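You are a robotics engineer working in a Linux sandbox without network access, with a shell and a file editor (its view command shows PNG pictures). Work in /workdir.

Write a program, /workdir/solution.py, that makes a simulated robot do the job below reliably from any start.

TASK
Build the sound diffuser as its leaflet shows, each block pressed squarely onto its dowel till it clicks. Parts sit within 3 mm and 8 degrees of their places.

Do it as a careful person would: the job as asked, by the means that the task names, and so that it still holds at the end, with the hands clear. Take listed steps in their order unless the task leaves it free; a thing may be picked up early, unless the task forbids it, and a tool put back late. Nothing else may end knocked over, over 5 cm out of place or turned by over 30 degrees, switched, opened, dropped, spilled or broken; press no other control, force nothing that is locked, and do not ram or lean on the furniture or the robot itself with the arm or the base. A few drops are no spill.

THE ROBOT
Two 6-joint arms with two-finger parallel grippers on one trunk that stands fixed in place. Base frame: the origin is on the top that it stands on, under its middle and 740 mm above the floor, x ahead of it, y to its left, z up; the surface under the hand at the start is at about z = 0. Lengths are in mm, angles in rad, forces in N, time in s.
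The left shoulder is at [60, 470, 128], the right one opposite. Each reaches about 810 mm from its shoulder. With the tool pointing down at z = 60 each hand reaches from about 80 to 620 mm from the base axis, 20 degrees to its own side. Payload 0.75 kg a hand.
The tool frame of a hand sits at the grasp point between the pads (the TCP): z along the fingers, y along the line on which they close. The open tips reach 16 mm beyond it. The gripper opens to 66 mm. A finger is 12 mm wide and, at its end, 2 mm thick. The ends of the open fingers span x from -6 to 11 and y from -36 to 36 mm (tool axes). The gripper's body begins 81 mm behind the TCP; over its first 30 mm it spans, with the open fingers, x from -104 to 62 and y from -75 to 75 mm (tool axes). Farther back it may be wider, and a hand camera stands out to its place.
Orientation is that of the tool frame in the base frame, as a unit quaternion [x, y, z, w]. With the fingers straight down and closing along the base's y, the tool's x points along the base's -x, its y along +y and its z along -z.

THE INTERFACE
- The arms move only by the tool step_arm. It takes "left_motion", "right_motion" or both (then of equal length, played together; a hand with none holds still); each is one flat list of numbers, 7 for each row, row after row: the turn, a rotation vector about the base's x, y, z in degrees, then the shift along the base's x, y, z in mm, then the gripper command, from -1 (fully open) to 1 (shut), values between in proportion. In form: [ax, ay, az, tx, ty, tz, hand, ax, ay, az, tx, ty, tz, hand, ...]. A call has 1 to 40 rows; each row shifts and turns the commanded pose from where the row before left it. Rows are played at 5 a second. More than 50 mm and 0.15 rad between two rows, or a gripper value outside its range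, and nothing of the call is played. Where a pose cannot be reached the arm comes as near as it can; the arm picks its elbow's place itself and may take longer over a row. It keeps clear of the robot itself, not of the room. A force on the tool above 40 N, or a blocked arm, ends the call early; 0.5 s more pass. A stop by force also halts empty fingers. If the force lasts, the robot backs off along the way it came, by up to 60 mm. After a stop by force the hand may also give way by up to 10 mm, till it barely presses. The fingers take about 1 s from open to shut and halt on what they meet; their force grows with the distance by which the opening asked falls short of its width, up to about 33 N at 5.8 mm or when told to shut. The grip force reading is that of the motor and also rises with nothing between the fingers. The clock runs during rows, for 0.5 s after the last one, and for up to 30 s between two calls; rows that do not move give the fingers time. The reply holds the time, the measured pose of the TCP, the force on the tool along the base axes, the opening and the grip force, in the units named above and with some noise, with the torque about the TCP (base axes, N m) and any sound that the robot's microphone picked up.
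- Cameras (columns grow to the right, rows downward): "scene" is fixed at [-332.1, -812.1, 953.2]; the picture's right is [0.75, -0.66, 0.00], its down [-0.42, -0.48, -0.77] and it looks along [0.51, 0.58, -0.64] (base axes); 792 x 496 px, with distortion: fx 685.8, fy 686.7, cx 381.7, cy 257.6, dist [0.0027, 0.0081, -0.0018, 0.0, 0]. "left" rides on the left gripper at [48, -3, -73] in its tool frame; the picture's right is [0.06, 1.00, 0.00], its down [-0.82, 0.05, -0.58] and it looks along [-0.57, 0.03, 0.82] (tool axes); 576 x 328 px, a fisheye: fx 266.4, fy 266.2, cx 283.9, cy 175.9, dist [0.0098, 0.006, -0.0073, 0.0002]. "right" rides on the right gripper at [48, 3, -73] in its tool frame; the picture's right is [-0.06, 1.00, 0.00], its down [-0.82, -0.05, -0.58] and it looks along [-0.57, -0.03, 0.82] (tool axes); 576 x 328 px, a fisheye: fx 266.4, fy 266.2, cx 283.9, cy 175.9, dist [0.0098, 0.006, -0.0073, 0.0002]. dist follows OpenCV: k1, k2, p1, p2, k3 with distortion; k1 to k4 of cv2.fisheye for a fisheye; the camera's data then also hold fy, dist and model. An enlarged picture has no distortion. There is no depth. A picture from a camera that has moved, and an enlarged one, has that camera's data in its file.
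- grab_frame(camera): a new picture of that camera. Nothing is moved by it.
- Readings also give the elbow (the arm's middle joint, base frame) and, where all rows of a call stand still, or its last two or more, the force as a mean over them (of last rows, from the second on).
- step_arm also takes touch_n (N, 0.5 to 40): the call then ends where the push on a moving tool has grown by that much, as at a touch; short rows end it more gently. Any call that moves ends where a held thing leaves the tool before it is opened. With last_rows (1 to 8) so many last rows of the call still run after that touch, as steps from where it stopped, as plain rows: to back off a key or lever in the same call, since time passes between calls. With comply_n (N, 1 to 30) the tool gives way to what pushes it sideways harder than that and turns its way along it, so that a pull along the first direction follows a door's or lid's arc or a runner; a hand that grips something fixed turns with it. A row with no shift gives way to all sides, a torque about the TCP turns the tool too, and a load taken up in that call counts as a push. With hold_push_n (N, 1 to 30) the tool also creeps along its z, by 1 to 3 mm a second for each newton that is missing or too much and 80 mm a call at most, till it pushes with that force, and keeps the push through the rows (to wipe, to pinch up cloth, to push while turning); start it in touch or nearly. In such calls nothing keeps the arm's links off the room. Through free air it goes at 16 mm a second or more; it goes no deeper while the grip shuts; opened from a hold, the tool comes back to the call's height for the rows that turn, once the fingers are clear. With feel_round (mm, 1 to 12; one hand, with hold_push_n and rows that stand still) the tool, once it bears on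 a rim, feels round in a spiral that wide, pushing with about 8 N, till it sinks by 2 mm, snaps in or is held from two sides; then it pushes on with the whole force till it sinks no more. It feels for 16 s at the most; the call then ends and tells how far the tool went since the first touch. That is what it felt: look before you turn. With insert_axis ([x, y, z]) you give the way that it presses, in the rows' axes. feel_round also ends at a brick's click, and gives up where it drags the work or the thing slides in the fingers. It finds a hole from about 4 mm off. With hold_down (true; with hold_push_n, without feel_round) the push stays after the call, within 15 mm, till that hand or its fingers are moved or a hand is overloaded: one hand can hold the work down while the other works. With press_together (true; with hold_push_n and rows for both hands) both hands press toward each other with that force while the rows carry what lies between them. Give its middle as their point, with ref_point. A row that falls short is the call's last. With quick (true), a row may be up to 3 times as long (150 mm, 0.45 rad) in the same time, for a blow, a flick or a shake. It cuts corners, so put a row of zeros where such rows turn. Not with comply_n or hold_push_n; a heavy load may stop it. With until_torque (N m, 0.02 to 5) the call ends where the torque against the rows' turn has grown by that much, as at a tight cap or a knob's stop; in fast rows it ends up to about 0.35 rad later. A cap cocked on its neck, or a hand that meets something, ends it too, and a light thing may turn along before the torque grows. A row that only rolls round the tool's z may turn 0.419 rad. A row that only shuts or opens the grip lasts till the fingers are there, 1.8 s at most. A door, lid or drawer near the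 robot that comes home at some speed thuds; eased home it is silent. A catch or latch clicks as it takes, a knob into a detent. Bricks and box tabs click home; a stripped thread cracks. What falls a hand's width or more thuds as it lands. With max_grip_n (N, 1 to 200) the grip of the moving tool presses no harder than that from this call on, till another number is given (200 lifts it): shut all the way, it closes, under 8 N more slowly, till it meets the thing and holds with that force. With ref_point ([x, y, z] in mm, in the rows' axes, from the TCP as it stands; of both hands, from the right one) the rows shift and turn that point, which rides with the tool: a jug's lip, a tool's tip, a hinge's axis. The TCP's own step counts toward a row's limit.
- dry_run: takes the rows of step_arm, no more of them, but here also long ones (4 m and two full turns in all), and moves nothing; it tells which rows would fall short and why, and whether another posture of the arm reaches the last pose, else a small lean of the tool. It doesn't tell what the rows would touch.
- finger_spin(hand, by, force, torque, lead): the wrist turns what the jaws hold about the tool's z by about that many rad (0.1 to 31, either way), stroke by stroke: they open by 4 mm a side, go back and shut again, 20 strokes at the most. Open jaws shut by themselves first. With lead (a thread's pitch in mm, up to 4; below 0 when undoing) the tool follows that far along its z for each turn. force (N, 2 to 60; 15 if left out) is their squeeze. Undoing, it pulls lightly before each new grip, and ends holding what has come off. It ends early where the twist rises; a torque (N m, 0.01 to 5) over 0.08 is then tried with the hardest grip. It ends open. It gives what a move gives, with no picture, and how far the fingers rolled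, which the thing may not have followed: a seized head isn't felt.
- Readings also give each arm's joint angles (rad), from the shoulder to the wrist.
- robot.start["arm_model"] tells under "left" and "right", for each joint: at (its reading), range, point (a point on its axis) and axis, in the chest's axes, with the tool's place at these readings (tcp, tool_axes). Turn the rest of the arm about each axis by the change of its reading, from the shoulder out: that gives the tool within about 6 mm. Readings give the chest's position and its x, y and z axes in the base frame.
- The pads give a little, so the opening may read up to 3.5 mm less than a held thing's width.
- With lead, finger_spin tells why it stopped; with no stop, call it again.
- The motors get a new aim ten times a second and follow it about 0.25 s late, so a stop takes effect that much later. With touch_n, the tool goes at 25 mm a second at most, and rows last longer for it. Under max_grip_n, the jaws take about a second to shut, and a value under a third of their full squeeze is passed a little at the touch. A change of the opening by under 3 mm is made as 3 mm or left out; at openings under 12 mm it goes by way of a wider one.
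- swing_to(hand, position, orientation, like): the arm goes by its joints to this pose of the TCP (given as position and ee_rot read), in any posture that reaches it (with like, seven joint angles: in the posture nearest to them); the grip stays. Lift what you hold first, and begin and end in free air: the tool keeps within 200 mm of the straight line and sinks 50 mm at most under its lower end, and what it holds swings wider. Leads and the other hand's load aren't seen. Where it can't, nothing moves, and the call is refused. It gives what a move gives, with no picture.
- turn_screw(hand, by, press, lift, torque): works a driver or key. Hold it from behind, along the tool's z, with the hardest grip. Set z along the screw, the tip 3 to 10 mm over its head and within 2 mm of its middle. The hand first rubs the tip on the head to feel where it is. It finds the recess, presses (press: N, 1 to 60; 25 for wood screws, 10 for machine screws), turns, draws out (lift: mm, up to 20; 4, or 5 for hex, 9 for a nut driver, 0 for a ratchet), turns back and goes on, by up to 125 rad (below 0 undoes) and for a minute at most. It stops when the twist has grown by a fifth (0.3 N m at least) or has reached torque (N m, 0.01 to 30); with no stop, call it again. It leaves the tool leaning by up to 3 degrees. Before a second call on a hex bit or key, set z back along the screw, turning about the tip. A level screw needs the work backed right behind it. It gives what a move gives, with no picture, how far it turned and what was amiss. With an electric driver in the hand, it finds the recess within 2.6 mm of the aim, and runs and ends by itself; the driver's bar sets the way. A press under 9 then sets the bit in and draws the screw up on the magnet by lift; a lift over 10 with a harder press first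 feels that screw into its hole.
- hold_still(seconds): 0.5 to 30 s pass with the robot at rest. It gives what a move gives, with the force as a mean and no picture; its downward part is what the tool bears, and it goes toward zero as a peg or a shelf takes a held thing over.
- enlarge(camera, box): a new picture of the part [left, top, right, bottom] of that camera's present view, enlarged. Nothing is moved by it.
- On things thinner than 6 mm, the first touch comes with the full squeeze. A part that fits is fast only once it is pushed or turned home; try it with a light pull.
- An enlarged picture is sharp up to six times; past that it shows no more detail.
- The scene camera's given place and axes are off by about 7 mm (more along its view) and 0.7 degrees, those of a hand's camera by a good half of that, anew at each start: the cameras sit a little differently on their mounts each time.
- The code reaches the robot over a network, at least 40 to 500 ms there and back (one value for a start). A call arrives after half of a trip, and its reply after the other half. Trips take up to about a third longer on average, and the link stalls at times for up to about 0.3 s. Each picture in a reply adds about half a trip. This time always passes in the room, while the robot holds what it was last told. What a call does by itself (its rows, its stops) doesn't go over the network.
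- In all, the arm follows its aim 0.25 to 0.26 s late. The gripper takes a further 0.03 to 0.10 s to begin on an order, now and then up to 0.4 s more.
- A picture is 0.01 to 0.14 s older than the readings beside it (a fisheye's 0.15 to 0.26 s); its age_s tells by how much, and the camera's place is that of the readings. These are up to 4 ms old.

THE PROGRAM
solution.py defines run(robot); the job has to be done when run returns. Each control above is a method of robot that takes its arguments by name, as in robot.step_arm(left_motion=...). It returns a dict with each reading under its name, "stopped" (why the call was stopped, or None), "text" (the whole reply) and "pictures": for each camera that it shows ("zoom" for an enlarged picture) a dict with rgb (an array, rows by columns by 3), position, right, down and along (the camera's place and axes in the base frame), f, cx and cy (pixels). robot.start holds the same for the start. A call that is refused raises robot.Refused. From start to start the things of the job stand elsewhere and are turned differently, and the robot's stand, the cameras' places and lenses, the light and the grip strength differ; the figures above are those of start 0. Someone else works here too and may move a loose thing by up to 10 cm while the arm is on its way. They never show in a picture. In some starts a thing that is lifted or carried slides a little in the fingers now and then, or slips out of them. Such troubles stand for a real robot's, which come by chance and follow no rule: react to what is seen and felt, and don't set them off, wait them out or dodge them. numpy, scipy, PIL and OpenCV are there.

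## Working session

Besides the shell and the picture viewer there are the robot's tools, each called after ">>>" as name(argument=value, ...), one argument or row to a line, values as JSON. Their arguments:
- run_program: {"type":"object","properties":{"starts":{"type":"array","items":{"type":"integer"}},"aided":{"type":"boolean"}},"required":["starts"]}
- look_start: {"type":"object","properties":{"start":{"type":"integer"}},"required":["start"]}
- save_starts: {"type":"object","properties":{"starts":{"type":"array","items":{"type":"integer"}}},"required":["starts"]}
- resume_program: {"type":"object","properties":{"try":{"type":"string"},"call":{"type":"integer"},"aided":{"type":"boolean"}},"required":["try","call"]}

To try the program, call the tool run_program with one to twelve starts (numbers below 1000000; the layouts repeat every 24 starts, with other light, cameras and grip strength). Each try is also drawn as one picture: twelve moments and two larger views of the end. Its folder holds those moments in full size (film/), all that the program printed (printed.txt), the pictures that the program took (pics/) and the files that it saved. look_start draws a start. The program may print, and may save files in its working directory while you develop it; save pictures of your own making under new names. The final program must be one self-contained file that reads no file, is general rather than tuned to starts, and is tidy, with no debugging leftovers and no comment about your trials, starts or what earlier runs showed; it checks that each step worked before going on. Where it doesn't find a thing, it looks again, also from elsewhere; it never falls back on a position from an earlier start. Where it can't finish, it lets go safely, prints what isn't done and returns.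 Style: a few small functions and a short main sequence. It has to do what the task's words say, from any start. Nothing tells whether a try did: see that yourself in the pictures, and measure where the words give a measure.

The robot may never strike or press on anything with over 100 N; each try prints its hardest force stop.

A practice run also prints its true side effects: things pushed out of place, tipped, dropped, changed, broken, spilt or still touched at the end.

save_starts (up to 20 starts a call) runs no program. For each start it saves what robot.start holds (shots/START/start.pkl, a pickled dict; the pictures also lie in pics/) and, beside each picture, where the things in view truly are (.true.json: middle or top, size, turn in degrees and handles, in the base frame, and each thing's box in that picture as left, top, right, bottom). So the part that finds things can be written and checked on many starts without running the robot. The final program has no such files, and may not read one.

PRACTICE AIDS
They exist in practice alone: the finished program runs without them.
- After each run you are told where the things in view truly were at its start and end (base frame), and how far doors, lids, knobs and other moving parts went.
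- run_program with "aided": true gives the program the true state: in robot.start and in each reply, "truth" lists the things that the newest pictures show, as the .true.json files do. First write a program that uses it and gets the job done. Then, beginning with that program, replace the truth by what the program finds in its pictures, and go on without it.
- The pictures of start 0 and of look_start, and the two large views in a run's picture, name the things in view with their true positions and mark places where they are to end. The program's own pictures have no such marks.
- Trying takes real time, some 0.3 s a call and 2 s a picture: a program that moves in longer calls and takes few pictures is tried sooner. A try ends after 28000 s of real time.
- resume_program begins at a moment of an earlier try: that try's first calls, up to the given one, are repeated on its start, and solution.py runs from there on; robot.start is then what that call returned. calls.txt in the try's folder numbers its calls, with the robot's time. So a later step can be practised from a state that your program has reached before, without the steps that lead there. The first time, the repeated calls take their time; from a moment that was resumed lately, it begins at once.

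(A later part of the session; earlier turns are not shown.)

```bash
cd /workdir; cat src/a_geo.py src/b_arm.py src/c_view.py
```

```text
"""Builds the sound diffuser: fifteen blocks pressed onto the dowels of a panel."""
import copy
import itertools
from contextlib import contextmanager, suppress
from dataclasses import dataclass
from functools import cached_property

import cv2
import numpy as np
from scipy.ndimage import gaussian_filter1d, maximum_filter
from scipy.optimize import least_squares
from scipy.sparse.csgraph import dijkstra
from scipy.spatial.transform import Rotation

# The leaflet: its view from above, with the FRONT label below the last row, and its steps.
PLAN = ["red yellow black white teal", "white black teal red yellow", "teal white yellow black red"]
LENGTH = {"white": 30.0, "yellow": 50.0, "teal": 70.0, "red": 90.0, "black": 110.0}
SIDE, PITCH = 44.0, 46.0

# The panel's frame lies on the tip of its middle dowel, with y toward the back.
DOWELS = np.array([[(i - 2) * PITCH, (1 - j) * PITCH, 0.0] for j in range(3) for i in range(5)])
COLOURS = " ".join(PLAN).split()
DOWEL_HEIGHT, MAT = 13.5, 9.0
X, Y, Z = np.eye(3)
DEG = np.pi / 180


class Trouble(Exception):
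    """A step did not work."""


# ---------------------------------------------------------------- geometry

def rot(vector):
    return Rotation.from_rotvec(np.array(vector, float)).as_matrix()


def rotvec(matrix):
    return Rotation.from_matrix(matrix).as_rotvec()


def frame(turn=np.eye(3), place=(0, 0, 0)):
    turn, place = np.asarray(turn, float), np.asarray(place, float)
    pose = np.zeros(np.broadcast_shapes(turn.shape[:-2], place.shape[:-1]) + (4, 4))
    pose[..., :3, :3], pose[..., :3, 3], pose[..., 3, 3] = turn, place, 1
    return pose


def shift(by):
    return frame(place=by)


def apply(pose, points):
    return np.asarray(points, float) @ pose[:3, :3].T + pose[:3, 3]


def nudge(pose, step):
    """The pose turned about its own origin by step[:3] and shifted by step[3:]."""
    return frame(rot(step[:3]) @ pose[:3, :3], pose[:3, 3] + step[3:])


def between(a, b):
    """The step with which nudge takes pose a to pose b."""
    return np.r_[rotvec(b[:3, :3] @ a[:3, :3].T), b[:3, 3] - a[:3, 3]]


def angle_about(axis, u, v):
    return np.arctan2(np.cross(u, v) @ axis, np.sum(u * v, -1) - (u @ axis) * (v @ axis))


inv, norm = np.linalg.inv, np.linalg.norm


def box(low, high):
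    """A box is the map of the cube [-1, 1]^3 onto it, so that poses apply to it by @."""
    low, high = np.array(low, float), np.array(high, float)
    return frame(np.diag(np.abs(high - low) / 2), (low + high) / 2)


def gaps(first, second):
    """The distance (negative: overlap) along the best parting axis, for each pair of boxes."""
    a, b = first[..., :, None, :3, :], second[:, :3, :]
    ua, ub = (np.swapaxes(m[..., :3] / norm(m[..., :3], axis=-2, keepdims=True), -1, -2) for m in (a, b))
    ua, ub = np.broadcast_arrays(ua, ub)
    crossed = np.cross(ua[..., :, None, :], ub[..., None, :, :]).reshape(ua.shape[:-2] + (9, 3))
    axes = np.concatenate([ua, ub, crossed], -2)
    size = norm(axes, axis=-1)
    gap = (np.abs(axes @ (a[..., 3:] - b[..., 3:]))[..., 0]
           - np.abs(axes @ a[..., :3]).sum(-1) - np.abs(axes @ b[..., :3]).sum(-1))
    return np.where(size > 1e-3, gap / np.maximum(size, 1e-3), -np.inf).max(-1)


def hidden(eye, points, boxes):
    """Which of the points lie in or behind one of the boxes, seen from the eye."""
    result = np.zeros(len(points), bool)
    for back in inv(np.reshape(boxes, (-1, 4, 4))):
        start = apply(back, eye)
        ray = apply(back, points) - start + 1e-12
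        low, high = (-1 - start) / ray, (1 - start) / ray
        enter, leave = np.minimum(low, high).max(1), np.maximum(low, high).min(1)
        result |= (enter < leave) & (enter < 1) & (leave > 0)
    return result


# Slices of a finger: z from, z to, x from, x to, thickness.
FINGER = [(16.5, 11, -5, 10, 4), (11, 5, -7, 11, 6), (5, -5, -11, 14, 10), (-5, -20, -17, 17, 14),
          (-20, -38, -25, 22, 18), (-38, -72, -30, 28, 20)]
HAND = [box((-22, -77, -101), (28, 77, -70)), box((20, -11, -96), (63, 11, -76)),
        box((-118, -27, -138), (-66, 27, -83)), box((-70, -20, -132), (-20, 20, -100)),
        box((-36, -26, -138), (25, 26, -80)), box((-36, -36, -228), (36, 36, -130))]
TIPS = 16 * Z


def gripper(opening):
    """The boxes of a hand in its tool frame, the fingers first."""
    return np.array([box((x0, s * opening / 2, z0), (x1, s * (opening / 2 + thick), z1))
                     for z0, z1, x0, x1, thick in FINGER for s in (-1, 1)] + HAND)


def upright(yaw, pitch=0.0, roll=0.0):
    """The tool pointing down, turned about the vertical, then about its own y and x."""
    return rot(Z * yaw) @ np.diag([-1.0, 1, -1]) @ rot(Y * pitch) @ rot(X * roll)


# ---------------------------------------------------------------- arms

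JOINTS = [0, 1, 3, 4, 5, 6]
PLAY = np.array([4.8, 10.5, 3.5, 1.3, 2.5, 2.5]) * 1e-3     # half the dead band of each joint, rad
SAG = np.array([0, 0.055, 0.01, 0.17, 0.17, 0]) * 1e-3      # rad for each mm of the hand's lever
STIFFNESS = np.array([60, 265, 227, 12, 40, 12]) * 1e3      # N mm for each rad
STILL = [0.0] * 6


class Arm:
    """One arm. Poses and joint angles are true ones; `error` tells how the readings differ."""

    def __init__(self, robot, side):
        self.robot, self.side = robot, side
        self.sign = 1 if side == "left" else -1
        model, chest = robot.start["arm_model"][side], np.array(robot.start["chest position"], float)
        self.at, self.range = np.array(model["at"])[JOINTS], np.array(model["range"])[JOINTS]
        self.point, axis = np.array(model["point"])[JOINTS] + chest, np.array(model["axis"])[JOINTS]
        self.axis = axis / norm(axis, axis=1, keepdims=True)
        self.tool = frame(rot(rotvec(np.array(model["tool_axes"]).T)), np.array(model["tcp"]) + chest)
        self.error = np.zeros(18)       # joint offsets, then steps of the arm's foot and of its camera
        self.lag = np.zeros(6)          # where each joint stands in its dead band, -1 to 1
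        self.strain = np.zeros(6)       # how far each joint is commanded beyond its place, to press
        self.grip = -1.0
        self.held = self.grasp = None   # the block in the fingers and its pose in the tool's frame
        self.clicked = False
        self.read(robot.start)
        self.mount = inv(self.nominal(self.motors)) @ camera_pose(robot.start["pictures"][side])

    def links(self, q):
        """For rows of joint angles, the motion of each link from the model's posture."""
        q = np.atleast_2d(q)
        turns = rot((self.axis * (q - self.at)[..., None]).reshape(-1, 3)).reshape(len(q), 6, 3, 3)
        steps = frame(turns, self.point - np.einsum("njab,jb->nja", turns, self.point))
        return np.stack(list(itertools.accumulate(steps.swapaxes(0, 1), np.matmul)), 1)

    def nominal(self, q):
        return (self.links(q)[:, 5] @ self.tool).reshape(np.shape(q)[:-1] + (4, 4))

    @property
    def foot(self):
        return nudge(shift(self.point[0]), self.error[6:12]) @ shift(-self.point[0])

    def forward(self, q):
        return self.foot @ self.nominal(q)

    def jacobian(self, q, tool_point=(0, 0, 0)):
        links = self.links(q)[0]
        axes = np.einsum("jab,jb->ja", links[:, :3, :3], self.axis)
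        points = np.einsum("jab,jb->ja", links[:, :3, :3], self.point) + links[:, :3, 3]
        return np.c_[axes, np.cross(axes, apply(links[5] @ self.tool, tool_point) - points)].T

    def solve(self, poses):
        """The joint angles for tool poses, and by how much they keep off limits and singularities."""
        motion = inv(self.foot) @ np.reshape(poses, (-1, 4, 4)) @ inv(self.tool)
        a, (shoulder, elbow, wrist) = self.axis, self.point[[1, 2, 4]]
        aim = motion[:, :3, :3] @ wrist + motion[:, :3, 3] - shoulder
        upper, fore = elbow - shoulder, wrist - elbow
        bend = np.arccos(np.clip((np.sum(aim ** 2, 1) - upper @ upper - fore @ fore)
                                 / (2 * norm(upper) * norm(fore)), -1, 1))
        d = np.zeros((len(aim), 6))
        about = lambda j: rot(a[j] * d[:, j:j + 1])
        d[:, 0] = angle_about(a[0], wrist - shoulder, aim)
        d[:, 2] = bend - angle_about(a[2], upper, fore)
        d[:, 1] = angle_about(a[1], upper + about(2) @ fore, np.einsum("nab,na->nb", about(0), aim))
        rest = (about(0) @ about(1) @ about(2)).swapaxes(1, 2) @ motion[:, :3, :3]
        flex = np.arccos(np.clip(rest @ a[5] @ a[3], -1, 1))
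        d[:, 4] = flex - np.arccos(a[3] @ a[5])
        d[:, 3] = angle_about(a[3], about(4) @ a[5], rest @ a[5])
        d[:, 5] = angle_about(a[5], a[4], (about(3) @ about(4)).swapaxes(1, 2) @ rest @ a[4])
        q = (self.at + d + np.pi) % (2 * np.pi) - np.pi
        spare = np.c_[q - self.range[:, 0] - 0.1, self.range[:, 1] - q - 0.1, bend - 0.25, flex - 0.3,
                      2.0 - np.abs(q[:, 3])].min(1)
        return (q, spare) if np.ndim(poses) > 2 else (q[0], spare[0])

    def read(self, reply):
        """Takes the joint angles from a reply, sharpened by its finer reading of the tool's place."""
        side = self.side
        q = np.array(reply[side + "_joint angles"])[JOINTS]
        told = frame(Rotation.from_quat(reply[side + "_ee_rot"]).as_matrix(), reply[side + "_position"])
        weight = np.repeat([1, 0.006], 3)
        self.motors = q + np.linalg.lstsq(np.r_[self.jacobian(q) * weight[:, None], np.eye(6)],
                                          np.r_[between(self.nominal(q), told) * weight, np.zeros(6)], rcond=None)[0]
        self.opening = reply[side + "_finger_gap"]
        self.clicked |= any(word in str(reply.get("heard")) for word in ("snap", "click"))
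        self.reply = reply

    @property
    def q(self):
        return self.motors + self.error[:6]

    @property
    def pose(self):
        return self.forward(self.q)

    @property
    def askew(self):
        """Whether the held block does not lie flat on the pads."""
        return self.opening > SIDE + 0.5 or np.abs(self.grasp[1, :3]).max() < np.cos(2.5 * DEG)

    @property
    def push(self):
        """The force on the tool, with the joints' friction in it."""
        return np.array(self.reply[self.side + "_ft_force"], float)

    def aim(self, q, lag):
        """The pose to command so that the arm, with its sag and friction, comes to rest at q."""
        lever = -self.jacobian(q, (0, 0, -130))[5]
        return self.nominal(q - self.error[:6] - SAG * lever + PLAY * lag + self.strain)

    def follow(self, path):
        """Plays one row for each posture of the path, then one that stands still."""
        rows, q, last = [], self.q, self.aim(self.q, self.lag)
        for step in path:
            self.lag = np.where(np.abs(step - q) > 4e-4, np.sign(step - q), self.lag)
            q, pose = step, self.aim(step, self.lag)
            row, last = between(last, pose), pose
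            parts = int(max(norm(row[:3]) / 0.148, norm(row[3:]) / 49)) + 1
            rows += [[*row[:3] / DEG / parts, *row[3:] / parts]] * parts
        self.play(rows + [STILL])

    def press(self, force, point, count=3):
        """Changes the force with which a point of the tool bears on what it touches."""
        strain = self.jacobian(self.q, point)[3:].T @ force / STIFFNESS
        poses = []
        for self.strain in np.linspace(self.strain, strain, count + 1):
            poses.append(self.aim(self.q, self.lag))
        self.play([between(a, b) / np.repeat([DEG, 1], 3) for a, b in zip(poses, poses[1:])] + [STILL] * 2)

    def play(self, rows):
        for first in range(0, len(rows), 40):
            motion = [float(v) for row in rows[first:first + 40] for v in (*row, self.grip)]
            self.read(self.robot.step_arm(**{self.side + "_motion": motion}))
            if self.reply["stopped"]:
                self.strain = np.zeros(6)
                raise Trouble("the %s arm %s" % (self.side, self.reply["stopped"]))

    def swing_path(self, start, end, pace=40.0):
        """Postures along the straight way in joint space, easing in and out."""
        poses = self.forward(np.linspace(start, end, 13))
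        steps = np.array([between(a, b) for a, b in zip(poses, poses[1:])])
        count = int(12 * 1.2 * max(norm(steps[:, 3:], axis=1).max() / pace, norm(steps[:, :3], axis=1).max() / 0.14)) + 1
        t = np.arange(1, count + 1)[:, None] / count
        return start + (end - start) * (t - 0.06 * np.sin(2 * np.pi * t))

    def line(self, end, pace=12.0):
        """Takes the tool straight to the pose."""
        step = between(self.pose, end)
        count = int(max(norm(step[3:]) / pace, norm(step[:3]) / 0.08)) + 1
        q, spare = self.solve(np.array([nudge(self.pose, step * i / count) for i in range(1, count + 1)]))
        if spare.min() < -0.09:
            raise Trouble("the %s arm cannot reach that far" % self.side)
        self.follow(q)

    def creep(self, pose, point):
        """A small step to the pose. The big joints do not turn back for a trifle; the wrist makes up for it."""
        move = self.solve(pose)[0] - self.q
        stay = (move * self.lag < 0) & (np.abs(move) < 3e-3) & (np.arange(6) < 3)
        jacobian = self.jacobian(self.q, point) * np.repeat([80, 1], 3)[:, None]
        move[~stay] = np.linalg.lstsq(jacobian[:, ~stay], jacobian @ move, rcond=None)[0]
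        self.follow([self.q + move * ~stay])

    def fingers(self, opening):
        self.grip = float(np.clip(1 - opening / 33, -1, 1))
        self.play([STILL] * 3)

# ---------------------------------------------------------------- pictures

def camera_pose(picture):
    return frame(rot(rotvec(np.array([picture["right"], picture["down"], picture["along"]]).T)), picture["position"])


class View:
    """An enlarged, and so undistorted, picture with the true pose of its camera."""

    def __init__(self, picture, arm):
        self.arm, self.f, self.centre = arm, picture["f"], np.array([picture["cx"], picture["cy"]])
        self.rgb = cv2.GaussianBlur(np.asarray(picture["rgb"], np.float32), (0, 0), 0.7)
        self.size = np.array(self.rgb.shape[1::-1])
        self.level = cv2.GaussianBlur(cv2.resize(self.rgb, None, None, 0.25, 0.25, cv2.INTER_AREA), (0, 0), 1.5) + 12
        self.light = np.percentile(np.log(self.level).mean(-1), 58)
        self.motors, self.opening = arm.motors, arm.opening
        self.mount = inv(arm.nominal(arm.motors)) @ camera_pose(picture)
        self.update()

    def update(self):
        """Applies the arm's present calibration."""
        self.tool = self.arm.forward(self.motors + self.arm.error[:6])
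        self.pose = self.tool @ nudge(self.mount, self.arm.error[12:])
        self.hand = self.tool @ gripper(self.opening)[:2 * len(FINGER) + 1]
        self.hand[:, :3, :3] *= 1 + 1.5 / norm(self.hand[:, :3, :3], axis=1, keepdims=True)

    @cached_property
    def free(self):
        """1 for the pixels that the hand does not cover."""
        rays = plane((0, 0), self.size, self.f, 4.0) - (*self.centre - 1.5, 0)
        covered = hidden(self.eye, apply(self.pose, rays.reshape(-1, 3) * 5), self.hand).reshape(rays.shape[:2])
        return cv2.erode(np.float32(~covered), np.ones((3, 3)), borderValue=0)

    @property
    def eye(self):
        return self.pose[:3, 3]

    def pixels(self, points, pose=None):
        local = apply(inv(self.pose if pose is None else pose), points)
        return self.f * local[..., :2] / np.maximum(local[..., 2:], 1) + self.centre

    def sees(self, points, boxes=(), margin=3):
        pixels = self.pixels(points)
        inside = np.all((pixels > margin) & (pixels < self.size - 1 - margin), -1)
        inside[inside] = ~hidden(self.eye, points[inside], [*self.hand, *boxes])
        return inside

    def sample(self, image, pixels):
        flat = np.float32((pixels + 0.5) * len(image) / self.size[1] - 0.5).reshape(-1, pixels.shape[-2], 2)
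        values = cv2.remap(image, flat, None, cv2.INTER_LINEAR, borderMode=cv2.BORDER_REPLICATE)
        return values.reshape(pixels.shape[:-1] + image.shape[2:])

    def colours(self, points):
        """The logarithms of red, green and blue where the points show, less the picture's usual lightness."""
        return np.log(self.sample(self.rgb, self.pixels(points)) + 12) - np.float32(self.light)


def look(arm, points=None, pad=12):
    """An enlarged picture by the hand's camera of the part of its view in which the points lie."""
    lens = arm.robot.start["pictures"][arm.side]
    size = np.array(lens["rgb"].shape[1::-1])
    low, high = size * (0.22, 0), size * (0.78, 0.62)
    if points is not None:
        local = apply(inv(arm.pose @ arm.mount), np.reshape(points, (-1, 3)))
        across = norm(local[:, :2], axis=1, keepdims=True) + 1e-9
        pixels = lens["f"] * local[:, :2] / across * np.arctan2(across, local[:, 2:]) + (lens["cx"], lens["cy"])
        low = np.clip(pixels.min(0) - pad, size * (0.12, 0), size * (0.88, 1) - 50)
        high = np.clip(pixels.max(0) + pad, low + 50, size * (0.88, 1))
    reply = arm.robot.enlarge(camera=arm.side, box=[int(v) for v in (*low, *high)])
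    return View(reply["pictures"]["zoom"], arm)


CORNERS = np.array(list(itertools.product((-1.0, 1.0), repeat=3)))


def outline(view, shape, others=(), step=3.0):
    """Points on the edges of a box that the view shows, and the direction of the edge at each."""
    eye, points, along = apply(inv(shape), view.eye), [], []
    for k in range(3):
        i, j = (k + 1) % 3, (k + 2) % 3
        length = norm(shape[:3, k])
        for si, sj in itertools.product((-1, 1), repeat=2):
            if eye[i] * si > 1.05 or eye[j] * sj > 1.05:
                edge = np.zeros((max(int(2 * length / step), 2), 3))
                edge[:, k] = np.linspace(-1, 1, len(edge)) * max(1 - 3 / length, 0.3)
                edge[:, i], edge[:, j] = si, sj
                points.append(apply(shape, edge))
                along.append(np.tile(shape[:3, k] / length, (len(edge), 1)))
    points, along = np.concatenate(points), np.concatenate(along)
    toward = view.eye - points
    seen = view.sees(points + 1.5 * toward / norm(toward, axis=1, keepdims=True), others)
    return points[seen], along[seen]


class Edges:
    """How strong an edge the pictures show at each offset across points of a model's edges.

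    Steps of the model are given in the axes of the frame `pivot`, and turn about its origin."""

    def __init__(self, sightings, pivot, reach):
        self.offsets = np.arange(-reach, reach + 0.01, 0.25)        # mm at the point's distance
        strength, slopes = [np.zeros((0, len(self.offsets)))], [np.zeros((0, 6))]
        for view, points, along in sightings:
            if len(points):
                ray = points - view.eye
                normal = np.cross(along, ray)
                normal /= norm(normal, axis=1, keepdims=True) + 1e-9
                strength.append(self.profiles(view, points, along, normal))
                slopes.append(np.c_[np.cross(points - pivot[:3, 3], normal) @ pivot[:3, :3], normal @ pivot[:3, :3]])
        self.strength, self.slopes = np.concatenate(strength), np.concatenate(slopes)

    def profiles(self, view, points, along, normal):
        places = points[:, None] + normal[:, None] * self.offsets[:, None]
        pixels = view.pixels(places)
        across = view.pixels(points + normal * 0.5) - view.pixels(points - normal * 0.5)
        across = across[:, None] / (norm(across, axis=1)[:, None, None] + 1e-9)
        lengthwise = (view.pixels(points + along * 0.5) - view.pixels(points - along * 0.5))[:, None]
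        change = sum(side * view.sample(view.rgb, pixels + side * across + t * lengthwise)
                     for side in (-1, 1) for t in (-1.2, 0, 1.2)) / 3 / view.sample(view.level, pixels)
        grey = change.mean(-1, keepdims=True)
        size = np.sqrt(grey[..., 0] ** 2 + 2 * np.mean((change - grey) ** 2, -1))
        return size / (size + 0.12)

    def score(self, steps):
        """For each step, how strong the edges are on which it puts the points."""
        every, total = len(self.slopes) // 400 + 1, np.zeros(len(steps))
        steps = np.asfortranarray(steps * 4, np.float32)
        for strength, slope in zip(gaussian_filter1d(self.strength[::every], 2, mode="nearest"), self.slopes[::every]):
            total += strength.take((steps @ np.float32(slope) + len(strength) / 2).astype(int), mode="clip")
        return total

    def refine(self, step, spread, start=np.zeros(6)):
        """Weighted least squares on the nearest strong edges; `spread` is the prior about `start`."""
        for width in (1.2, 0.8, 0.8, 0.6, 0.6, 0.6):
            near = np.exp(-0.5 * ((self.offsets - (self.slopes @ step)[:, None]) / width) ** 2)
            pull = self.strength ** 4 * near
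            peak = pull.argmax(1)
            close = self.strength ** 4 * np.exp(-0.5 * ((self.offsets - self.offsets[peak, None]) / 0.7) ** 2)
            found = close @ self.offsets / (close.sum(1) + 1e-12)
            weight = np.minimum(self.strength[np.arange(len(peak)), peak] / 0.4, 1) ** 2
            weight = weight / (1 + ((found - self.slopes @ step) / (0.6 * width)) ** 2) ** 2
            normal = self.slopes.T @ (self.slopes * weight[:, None]) + np.diag(1 / spread ** 2)
            step = np.linalg.solve(normal, self.slopes.T @ (weight * found) + start / spread ** 2)
        return step, weight


def steps_over(**ranges):
    """All combinations of the given turns (rx, ry, rz) and shifts (x, y, z), as steps for nudge."""
    return np.array(list(itertools.product(*(ranges.get(name, [0.0]) for name in ("rx", "ry", "rz", "x", "y", "z")))))


def fit_edges(sight, pose, axes, search, spread, reach):
    """Moves a model onto the edges in the pictures. `sight(pose)` lists (view, points, directions).

    Returns the pose and the share of the model's edge points that lie on an edge."""
    for first in (True, False):
        pivot = frame(axes, pose[:3, 3])
        edges = Edges(sight(pose), pivot, reach if first else 2.5)
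        if len(edges.slopes) < 12:
            return pose, 0.0
        step = search[edges.score(search).argmax()] if first else np.zeros(6)
        step, weight = edges.refine(step, np.array(spread), step if first else np.zeros(6))
        pose = pivot @ nudge(np.eye(4), step) @ inv(pivot) @ pose
    return pose, float(weight.mean())
```

```bash
cd /workdir; cat src/d_panel.py src/e_blocks.py src/f_world.py
```

```text
# ---------------------------------------------------------------- the panel

BOARD = box((-135, -103, -30), (135, 87, -DOWEL_HEIGHT))
LABEL = np.array([[x, y, -DOWEL_HEIGHT] for x in range(-36, 37, 6) for y in (-95, -85)], float)
CIRCLE = np.array([[np.cos(a), np.sin(a), 0] for a in np.arange(32) * np.pi / 16])


def plane(low, high, height, step):
    """Level points in rows (y) and columns (x)."""
    x, y = np.meshgrid(np.arange(low[0], high[0], step), np.arange(low[1], high[1], step))
    return np.stack([x, y, np.full(x.shape, height)], -1).astype(float)


def bright_spots(view, around, reach):
    """The places of small light things on brown ground, taken to lie as high as the dowel tips."""
    points = plane(around - reach, around + reach, MAT + 31, 1.0)
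    image = view.colours(points)
    ground = cv2.GaussianBlur(cv2.morphologyEx(image, cv2.MORPH_OPEN, np.ones((15, 15))), (0, 0), 4)
    spots = cv2.GaussianBlur(np.clip(image - ground, 0, 0.5)[..., 1], (0, 0), 2)
    found = points[(spots == maximum_filter(spots, 15)) & (spots > 0.12) & (ground[..., 0] - ground[..., 1] > 0.08)]
    return found[view.sees(found)]


def fit_points(view, pose, points, pixels, scale):
    def residuals(step):
        return (view.pixels(apply(nudge(pose, step), points)) - pixels).ravel()
    fit = least_squares(residuals, np.zeros(6), x_scale=[0.01] * 3 + [1] * 3, loss="soft_l1", f_scale=scale)
    return nudge(pose, fit.x), norm(fit.fun.reshape(-1, 2), axis=1)


def dowel_pixels(view, panel):
    """The pixel of each dowel's tip, sought near where it should be, and whether it is clearly there."""
    near = plane((-2.4, -2.4), (2.5, 2.5), 0.0, 0.15).reshape(-1, 3)
    pixels, clear = [], []
    for dowel in DOWELS:
        inner, outer = (view.colours(apply(panel, dowel + near[:, None] + CIRCLE * r - 1.5 * Z))[..., 1] for r in (3.4, 4.6))
        contrast = np.clip(inner - outer, -0.1, 0.5).mean(1)
        weight = np.clip(contrast - contrast.max() + 0.02, 0, None)
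        pixels.append(view.pixels(apply(panel, dowel + weight @ near / weight.sum())))
        clear.append(contrast.max() > 0.12)
    return np.array(pixels), np.array(clear) & view.sees(apply(panel, DOWELS))


def find_dowels(view, around, reach):
    """The bare panel's pose (but for a half turn), its dowels' pixels, and which of them show."""
    spots = bright_spots(view, np.array(around[:2]), reach)
    guesses = [frame(rot(Z * np.arctan2(b[1] - a[1], b[0] - a[0]) + Z * turn), a) @ shift(-dowel)
               for a, b in itertools.combinations(spots, 2) if abs(norm(a - b) - PITCH) < 8
               for turn in (0, np.pi / 2) for dowel in DOWELS[6:9]]

    def nearest(pose):
        distance = norm(apply(pose, DOWELS)[:, None] - spots, axis=2)
        return distance.argmin(1), distance.min(1)

    for panel in sorted(guesses, key=lambda pose: np.minimum(nearest(pose)[1], 15).sum())[:6]:
        index, distance = nearest(panel)
        matched = distance < 15
        if matched.sum() < 13:
            continue
        panel, _ = fit_points(view, panel, DOWELS[matched], view.pixels(spots[index[matched]]), 1.0)
        for _ in range(2):
            pixels, clear = dowel_pixels(view, panel)
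            if clear.sum() >= 13:
                panel, off = fit_points(view, panel, DOWELS[clear], pixels[clear], 0.3)
                clear[clear] = off < 1.0
        if clear.sum() >= 13 and panel[2, 2] > 0.97:
            return panel, pixels, clear
    return None


def label_lead(view, panel):
    """How much more the strip for the FRONT label stands out than the same strip at the back."""
    def contrast(turn):
        points = apply(panel @ frame(rot(Z * turn)), np.r_[LABEL, LABEL + 85 * X, LABEL - 85 * X, LABEL + 20 * Y])
        green = np.where(view.sees(points), view.colours(points)[:, 1], np.nan)
        strip, wood = np.split(green, [len(LABEL)])
        if min(np.isfinite(strip).sum(), np.isfinite(wood).sum()) < 8:
            return 0.0
        return np.nanmedian(strip) - np.nanmedian(wood)
    return contrast(0) - contrast(np.pi)


def calibrate(arms, panel, sightings):
    """Fits the arms' errors and the panel's pose to the dowels' pixels in all views so far."""
    spread = np.r_[0.02, 0.01, 0.01, 0.05, 0.03, 0.035, 0.007, 0.007, 1e-4, 5, 3, 1, [0.004] * 3, [4.0] * 3]
    level = frame(rot(Z * np.arctan2(panel[1, 0], panel[0, 0])), (*panel[:2, 3], MAT + 31))
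    scale = np.r_[0.01, 0.01, 0.3, 50, 50, 1.5, spread, spread]

    def residuals(x):
        values, result = x * scale, [x]
        points = apply(nudge(level, values[:6]), DOWELS)
        for arm, error in zip(arms, values[6:].reshape(2, -1)):
            mine = [s for s in sightings if s[0].arm is arm]
            if mine:
                arm.error = error
                tools = arm.forward(np.array([s[0].motors for s in mine]) + error[:6])
                for tool, (view, pixels, clear) in zip(tools, mine):
                    off = (view.pixels(points, tool @ nudge(view.mount, error[12:])) - pixels)[clear] / view.f
                    result += [off.mean(0) / 0.001, (off - off.mean(0)).ravel() / 0.0008]
        return np.concatenate(result)

    start = np.r_[np.zeros(6), arms[0].error, arms[1].error] / scale
    fit = least_squares(residuals, start, method="lm")
    values = fit.x * scale
    for arm, error in zip(arms, values[6:].reshape(2, -1)):
        arm.error = error
    return nudge(level, values[:6]), float(np.sqrt(np.mean(fit.fun ** 2)))


# ---------------------------------------------------------------- blocks

# In logarithms of the pixel values: (red - green, green - blue), their widths, and the range of lightness.
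TINTS = {"white": ((0.08, 0.12), (0.22, 0.25), (0, 9)), "yellow": ((0.3, 1.05), (0.3, 0.55), (-9, 9)),
         "teal": ((-0.68, 0.05), (0.38, 0.25), (-9, 9)), "red": ((0.95, 0.05), (0.42, 0.22), (-9, 9)),
         "black": ((0.08, 0.05), (0.22, 0.2), (-9, -0.13)), "wood": ((0.38, 0.3), (0.25, 0.22), (-9, 9))}


@dataclass(eq=False)
class Block:
    colour: str
    pose: np.ndarray            # at its middle, with z along its length and away from its hole
    sure: bool = False          # whether a picture has shown which end has the hole
    urgent: bool = False        # whether the growing diffuser is going to hem it in

    @property
    def length(self):
        return LENGTH[self.colour]

    @property
    def shape(self):
        return frame(np.diag([SIDE, SIDE, self.length]) / 2)

    @property
    def solid(self):
        return self.pose @ self.shape

    @property
    def place(self):
        return self.pose[:3, 3]

    @property
    def standing(self):
        return abs(self.pose[2, 2]) > 0.7

    def end(self, sign):
        """The frame of the face at the hole's end (-1) or at the other (1)."""
        return self.pose @ shift(Z * sign * self.length / 2)


def span(reach, step):
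    return np.arange(-reach, reach + step / 2, step)


def fit_resting(block, views, others, reach=4.0, tilt=0):
    """Moves the block onto its edges in the pictures; with `tilt`, it may lean by so many degrees."""
    def sight(pose):
        return [(view, *outline(view, pose @ block.shape, others)) for view in views]

    if tilt:
        search = steps_over(x=span(reach, 2), y=span(reach, 2), z=span(6, 2), rx=span(tilt, 4) * DEG,
                            ry=span(tilt, 4) * DEG, rz=span(4, 4) * DEG)
        block.pose, _ = fit_edges(sight, block.pose, np.eye(3), search, [0.2, 0.2, 0.2, 20, 20, 20], reach + 14)
    search = steps_over(x=span(reach, 1), y=span(reach, 1), z=span(2, 2) * (len(views) > 1), rz=span(6, 2) * DEG)
    spread = [0.1, 0.1, 0.2, 20, 20, 5] if tilt else [0.004, 0.004, 0.2, 20, 20, 0.6]
    block.pose, quality = fit_edges(sight, block.pose, np.eye(3), search, spread, reach + 4)
    return quality


def fit_held(arm, view):
    """Measures how the block sits in the fingers, and tells how well that fits the picture."""
    def fit(step):
        pose, quality = fit_edges(lambda pose: [(view, *outline(view, pose @ arm.held.shape, step=1.5))],
                                  view.tool @ nudge(np.eye(4), step) @ flat, view.tool[:3, :3], search, spread, 12)
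        return inv(view.tool) @ pose, quality

    view.hand = view.hand[2 * len(FINGER):]         # the camera looks between the fingers
    side = arm.grasp[:3, np.abs(arm.grasp[1, :3]).argmax()]
    flat = frame(rot(np.cross(side * np.sign(side[1]), Y))) @ arm.grasp
    flat[1, 3] = 0
    search = steps_over(x=span(6, 1), y=span(2.25, 0.75), z=span(8, 1), ry=span(8, 1) * DEG)
    spread = [0.06, 0.1, 0.01, 9, 2, 9]
    fits = [fit(np.zeros(6))]
    for steps in steps_over(rx=span(24, 6) * DEG), steps_over(x=span(9, 9), z=span(11, 11), ry=span(39, 13) * DEG):
        if max(quality for _, quality in fits) < 0.7:
            fits += [fit(step) for step in steps]
    arm.grasp, quality = max(fits, key=lambda f: f[1] - norm(between(flat, f[0]) * np.repeat([0.2, 0.004], 3)))
    return quality


def likeness(image, colour):
    """For each pixel, how well it goes with a colour, from 0 to 1."""
    red, green, blue = np.moveaxis(image, -1, 0)
    (a, b), (width_a, width_b), (low, high) = TINTS[colour]
    tint = np.exp(-0.5 * (((red - green - a) / width_a) ** 2 + ((green - blue - b) / width_b) ** 2) ** 2)
    light = (red + green + blue) / 3
    return tint * np.clip(np.minimum(light - low, high - light) / 0.3 + 0.5, 0, 1)


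def level_maps(views, points, colours):
    """What the views agree on in a level plane: the run of edges, and each colour's likeness."""
    total, count = 0, 0.5
    for view in views:
        free, image = view.sample(view.free, view.pixels(points)), view.colours(points)
        vivid = cv2.transform(image, 1.6 * np.eye(3) - 0.2)
        gx, gy = (cv2.Sobel(vivid, -1, *order, scale=0.25) for order in ((1, 0), (0, 1)))
        xx, yy, xy = (cv2.transform(a * b, np.full((1, 3), 1 / 3)) for a, b in ((gx, gx), (gy, gy), (gx, gy)))
        size = xx + yy + 0.12 * np.sqrt(xx + yy) + 1e-6
        layers = [(xx - yy) / size, 2 * xy / size, *(likeness(image, colour) for colour in colours)]
        total, count = total + np.array(layers) * free, count + free
    return total / count


def rectangles(points, maps, size, count):
    """The best (score, place, yaw) of a rectangle with edges round it and its colour within."""
    step = points[0, 1, 0] - points[0, 0, 0]
    reach = step * (int(np.hypot(*size) / 2 / step) + 2)
    around = plane((-reach, -reach), (reach + 1, reach + 1), 0, step)
    best, best_yaw = np.zeros(points.shape[:2]), np.zeros(points.shape[:2])
    for yaw in np.arange(0, np.pi / (1 + (size[0] == size[1])) - 0.01, min(9 / max(size), 0.14)):
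        u, v = np.moveaxis(np.abs(around @ rot(Z * yaw))[..., :2] - np.array(size) / 2, -1, 0)
        sides = np.exp(-(u / step) ** 2 / 2) * (v < -3) - np.exp(-(v / step) ** 2 / 2) * (u < -3)
        within = (u < -3) & (v < -3)
        edges = cv2.filter2D(np.float32(np.cos(2 * yaw)) * maps[0] + np.float32(np.sin(2 * yaw)) * maps[1], -1,
                             sides / np.abs(sides).sum())
        score = edges * cv2.filter2D(maps[2], -1, within / within.sum()) ** 2
        best_yaw[score > best] = yaw
        best = np.maximum(best, score)
    peaks = np.argwhere((best == maximum_filter(best, 7)) & (best > 0.02))
    return sorted(((best[i, j], points[i, j], best_yaw[i, j]) for i, j in peaks), key=lambda p: -p[0])[:count]


def colour_share(block, views, others):
    points = apply(block.solid, np.concatenate([CORNERS * 0.8, CORNERS * 0.4, np.eye(3) * 0.8, np.eye(3) * -0.8]))
    values = np.concatenate([likeness(view.colours(points), block.colour)[view.sees(points, others)] for view in views])
    return values.sum() / (len(values) + 2)


def block_guesses(views, colours, grounds):
    """Blocks that may stand or lie on grounds of the given heights, with a score for each."""
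    guesses = []
    for ground, height in itertools.product(grounds, {SIDE, *(LENGTH[colour] for colour in colours)}):
        points = plane((0, -680), (600, 680), ground + height - 1, 2.0)
        these = [colour for colour in colours if height in (SIDE, LENGTH[colour])]
        maps = level_maps(views, points, these)
        for i, colour in enumerate(these):
            size = (LENGTH[colour] if height == SIDE else SIDE, SIDE)
            for score, place, yaw in rectangles(points, maps[[0, 1, 2 + i]], size, 8):
                turn = rot(Z * yaw) @ rot(Y * np.pi / 2 * (height == SIDE))
                guesses.append((score, Block(colour, frame(turn, (*place[:2], ground + height / 2)))))
    return sorted(guesses, key=lambda guess: -guess[0])


def find_blocks(views, fixed, wanted, grounds, least):
    """The loose blocks that the pictures show; `wanted` lists their colours, `fixed` holds other boxes."""
    def rate(block, **options):
        others = [*fixed, *(b.solid for b in found if b is not block)]
        return fit_resting(block, views, others, **options) * colour_share(block, views, others) ** 2

    def collides(block, boxes):
        return len(boxes) and gaps(block.solid[None], np.array(boxes)).min() < -8

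    found = []
    guesses = [b for score, b in block_guesses(views, sorted(set(wanted)), grounds) if score > least and not collides(b, fixed)]
    while guesses:
        rivals = [b for b in guesses if b.colour == guesses[0].colour and collides(b, [guesses[0].solid])][:3]
        merit, block = max(((rate(b) * (1 + 0.1 * b.standing), b) for b in rivals), key=lambda pair: pair[0])
        guesses = [b for b in guesses if b not in rivals]
        if merit > 0.1:
            found.append(block)
            full = sum(b.colour == block.colour for b in found) == wanted.count(block.colour)
            guesses = [b for b in guesses if not collides(b, [block.solid]) and not (full and b.colour == block.colour)]
    for block in found:
        level, pose = rate(block), block.pose
        if rate(block, tilt=16) < 1.15 * level:
            block.pose = pose
    return found


def hole_score(view, face):
    """How much more a hole's disc stands out in the middle of the face than the face's own shading."""
    near = plane((-2, -2), (2.1, 2.1), 0.0, 0.5).reshape(-1, 1, 3)
    inner, middle, outer = (gaussian_filter1d(
        np.mean([view.colours(apply(face, near + CIRCLE * r)).mean(-1) for r in (radius - 0.7, radius, radius + 0.7)], 0),
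        1.0, mode="wrap") for radius in (3.0, 6.6, 10.2))
    return (np.abs(inner - middle) - np.abs(middle - outer)).mean(1).max()

# ---------------------------------------------------------------- moving about

TABLE, TRUNK = box((-300, -1100, -100), (900, 1100, 0)), box((-90, -52, 0), (42, 52, 400))
MAT_SIZE = np.array([300, 840, MAT])
SHELF = 85.0                        # the height of the underside of the leaflets' shelf
SWEET = rot(Y * -8 * DEG) @ Z       # the direction, in tool axes, in which the camera sees past the fingers


def furniture(edge):
    """The shelf, its leg and the leaflets on it, given the frame of the shelf's lower front edge."""
    leaflets = shift((6, 0, 17)) @ frame(rot(Y * 20 * DEG)) @ box((0, -1200, 0), (200, 1200, 420))
    return [edge @ box((0, -1200, 0), (300, 1200, 17)), edge @ box((46, -1200, -SHELF), (300, 1200, 0)), edge @ leaflets]


def seat(dowel):
    """A block's pose in the panel's frame when it is home on its dowel."""
    return shift(DOWELS[dowel] + Z * (LENGTH[COLOURS[dowel]] / 2 - DOWEL_HEIGHT))


class Scene:
    """What is known of the things on the table."""

    def __init__(self, robot):
        self.arms = [Arm(robot, "right"), Arm(robot, "left")]
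        self.shelf = shift((475, 0, SHELF))
        self.mat = self.panel = self.blocks = None
        self.done = []              # the dowels whose blocks have been pressed home
        self.silent = []            # those of them at which no click was heard
        self.setbacks = 0           # how often the present block has given trouble
        self.failures = []          # the arms and tool poses with which it did
        self.stale = True           # whether the table has to be looked over before the next move

    @contextmanager
    def attempt(self, arm, tool):
        """Keeps the pose in mind as a bad one unless the steps within work."""
        self.failures.append((arm, tool))
        yield
        self.failures.pop()

    @property
    def mat_frame(self):
        return frame(self.shelf[:3, :3], self.mat[:3, 3] * (1, 1, 0))

    def bare(self):
        """The same scene without its loose blocks."""
        scene = copy.copy(self)
        scene.blocks = []
        return scene

    def slide_panel(self, pose):
        """Notes that the panel has been seen at the pose; it stays as level and as high as it was."""
        self.panel = nudge(self.panel, between(self.panel, pose) * (0, 0, 1, 1, 1, 0))

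    def clutter(self):
        """The room beyond the ends of the mat, where cloths and the like lie about."""
        return [] if self.mat is None else [self.mat_frame @ box((-220, s * 440, 0), (170, s * 800, 65)) for s in (-1, 1)]

    def built(self):
        """The boxes of the panel and of the blocks on it, in the panel's frame."""
        return np.array([BOARD, *(Block(COLOURS[dowel], seat(dowel)).solid for dowel in self.done)])

    def fixtures(self):
        feet = [shift(arm.point[0] * (1, 1, 0)) @ box((-105, -105, 0), (105, 105, 170)) for arm in self.arms]
        return [TRUNK, *feet, *furniture(self.shelf)]

    def obstacles(self, but=()):
        if self.blocks is None:
            return np.array([*self.fixtures(), shift(135 * Z) @ TABLE])
        dowels = [shift(place) @ box((-4, -4, -DOWEL_HEIGHT), (4, 4, 0)) for place in np.delete(DOWELS, self.done, 0)]
        return np.array([*self.fixtures(), *self.panel @ self.built(), *self.panel @ np.reshape(dowels, (-1, 4, 4)),
                         *(block.solid for block in self.blocks if block not in but)])

    def surroundings(self, but=()):
        return np.array([TABLE, *([] if self.mat is None else [self.mat]), *self.obstacles(but)])


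def body(arm, q):
    """The boxes of the hand, of what it holds and of the forearm, for rows of joint angles."""
    links = arm.foot @ arm.links(q)
    parts = gripper(arm.opening)
    if arm.held is not None:
        parts = np.r_[parts, [arm.grasp @ arm.held.shape]]
    along = arm.point[4] - arm.point[2]
    axes = np.c_[along / 2, 36 * arm.axis[2], 30 * np.cross(along / norm(along), arm.axis[2])]
    forearm = links[:, 2] @ frame(axes, arm.point[2] + along / 2)
    return np.concatenate([(links[:, 5] @ arm.tool)[:, None] @ parts, forearm[:, None]], 1)


def clearance(boxes, obstacles, enough=20.0):
    """For each row of boxes, its least distance from the obstacles."""
    flat = boxes.reshape(-1, 4, 4)
    middle, half = flat[:, :3, 3].T.copy(), (np.abs(flat[:, :3, :3]) @ np.ones(3)).T.copy()
    result = np.full(len(flat), float(enough))
    for obstacle in obstacles:
        apart = (np.abs(middle - obstacle[:3, 3:]) - half - np.abs(obstacle[:3, :3]).sum(1, keepdims=True)).max(0)
        near = np.flatnonzero((apart < result) & (result > -2))
        local = inv(obstacle) @ flat[near]
        rough = (np.abs(local[:, :3, 3]) - np.abs(local[:, :3, :3]) @ np.ones(3) - 1) * norm(obstacle[:3, :3], axis=0)
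        near = near[rough.max(1) < result[near]]
        if len(near):
            result[near] = np.minimum(result[near], gaps(flat[near], obstacle[None])[:, 0])
    return result.reshape(boxes.shape[:-2]).min(-1)


def shortest_way(nodes, free):
    """The postures on the shortest way from the first of them to the second by free legs, or None."""
    length, checked = norm((nodes[:, None] - nodes) * (3, 3, 2, 1, 1, 0.5), axis=2) + 0.1, set()
    while True:
        distance, toward = dijkstra(length, indices=1, return_predecessors=True)
        if not np.isfinite(distance[0]):
            return None
        way = [0]
        while way[-1] != 1:
            way.append(toward[way[-1]])
        legs = set(zip(way, way[1:])) - checked
        if not legs:
            return nodes[way]
        for i, j in legs:
            checked.add((i, j))
            if not free(nodes[i], nodes[j]):
                length[i, j] = length[j, i] = 0


def route(scene, arm, goal):
    """Postures that lead to the joint angles `goal`, keeping as wide of things as the two ends allow."""
    def free(a, b):
        q = np.linspace(a, b, 30)
        need = (tight + 0.2 * np.maximum(norm(arm.forward(q)[:, None, :3, 3] - places, axis=2) - 40, 0)).min(1)
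        return np.all(clearance(body(arm, q), obstacles, margin) >= np.minimum(need, margin))

    ends = np.array([arm.q, goal])
    obstacles = [*scene.surroundings(), *(zone for zone in scene.clutter() if clearance(body(arm, ends), [zone]).min() > 5)]
    lifts = np.array([(0, 0, 1), (-0.7, 0, 1), (0.6, 0, 1), (-0.3, 0.6, 1), (-1.2, 1, 1), (-1, 0, 0.1)]) * (1, arm.sign, 1)
    raised = [shift(by * lift) @ pose for pose in arm.forward(ends) for lift in lifts for by in (40, 90, 150)]
    q, spare = arm.solve(np.array([*raised, *(frame(upright(0), (300, y * arm.sign, 300)) for y in (150, 400))]))
    nodes, places = np.r_[ends, q[spare > -0.05]], arm.forward(ends)[:, :3, 3]
    for margin, slack in (22, 3), (14, 3), (8, 3), (8, 7):
        tight = clearance(body(arm, ends), obstacles, margin) - slack
        way = shortest_way(nodes, free)
        if way is not None:
            return way
    raise Trouble("no free way for the %s arm" % arm.side)


def rest_posture(arm):
    return arm.solve(frame(upright(-0.4 * arm.sign), (270, 440 * arm.sign, 300)))[0]


def travel(scene, arm, goal):
    """Takes the arm to the joint angles `goal`, after putting the other arm out of its way."""
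    other = scene.arms[arm is scene.arms[0]]
    for mover, to in ((other, rest_posture(other)), (arm, goal)):
        if mover is arm or np.abs(mover.q - to).max() > 0.1:
            way, pace = route(scene, mover, to), 42.0 if mover.held is None else 30.0
            mover.follow(np.concatenate([mover.swing_path(a, b, pace) for a, b in zip(way, way[1:])]))


def vantages(scene, arm, eyes, target, yaws):
    """The free postures that put the camera at one of the eyes, facing the target, and which eye."""
    poses = []
    for eye, yaw in itertools.product(eyes, yaws):
        level, way = upright(yaw), (target - eye) / norm(target - eye)
        axis = np.cross(level @ SWEET, way) + 1e-9
        turn = rot(axis / norm(axis) * np.arctan2(norm(axis), way @ level @ SWEET)) @ level
        poses.append(frame(turn, eye - turn @ arm.mount[:3, 3]))
    q, spare = arm.solve(np.array(poses))
    good = spare > 0
    if good.any():
        good[good] = clearance(body(arm, q[good]), [*scene.surroundings(), *scene.clutter()], 25) >= 25
    return q[good], np.repeat(np.arange(len(eyes)), len(yaws))[good]


def look_from(scene, arm, eye, target, points=None):
    """A picture of the target from the eye, or from as near to it as the arm can come."""
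    eyes = np.linspace(eye, (200, 400 * arm.sign, 380), 11)
    q, _ = vantages(scene, arm, eyes, np.array(target, float), (0, -0.4, 0.4, -0.8, 0.8, -1.4, 1.4))
    if not len(q):
        raise Trouble("no place to look from")
    travel(scene, arm, q[0])
    return look(arm, points)
```

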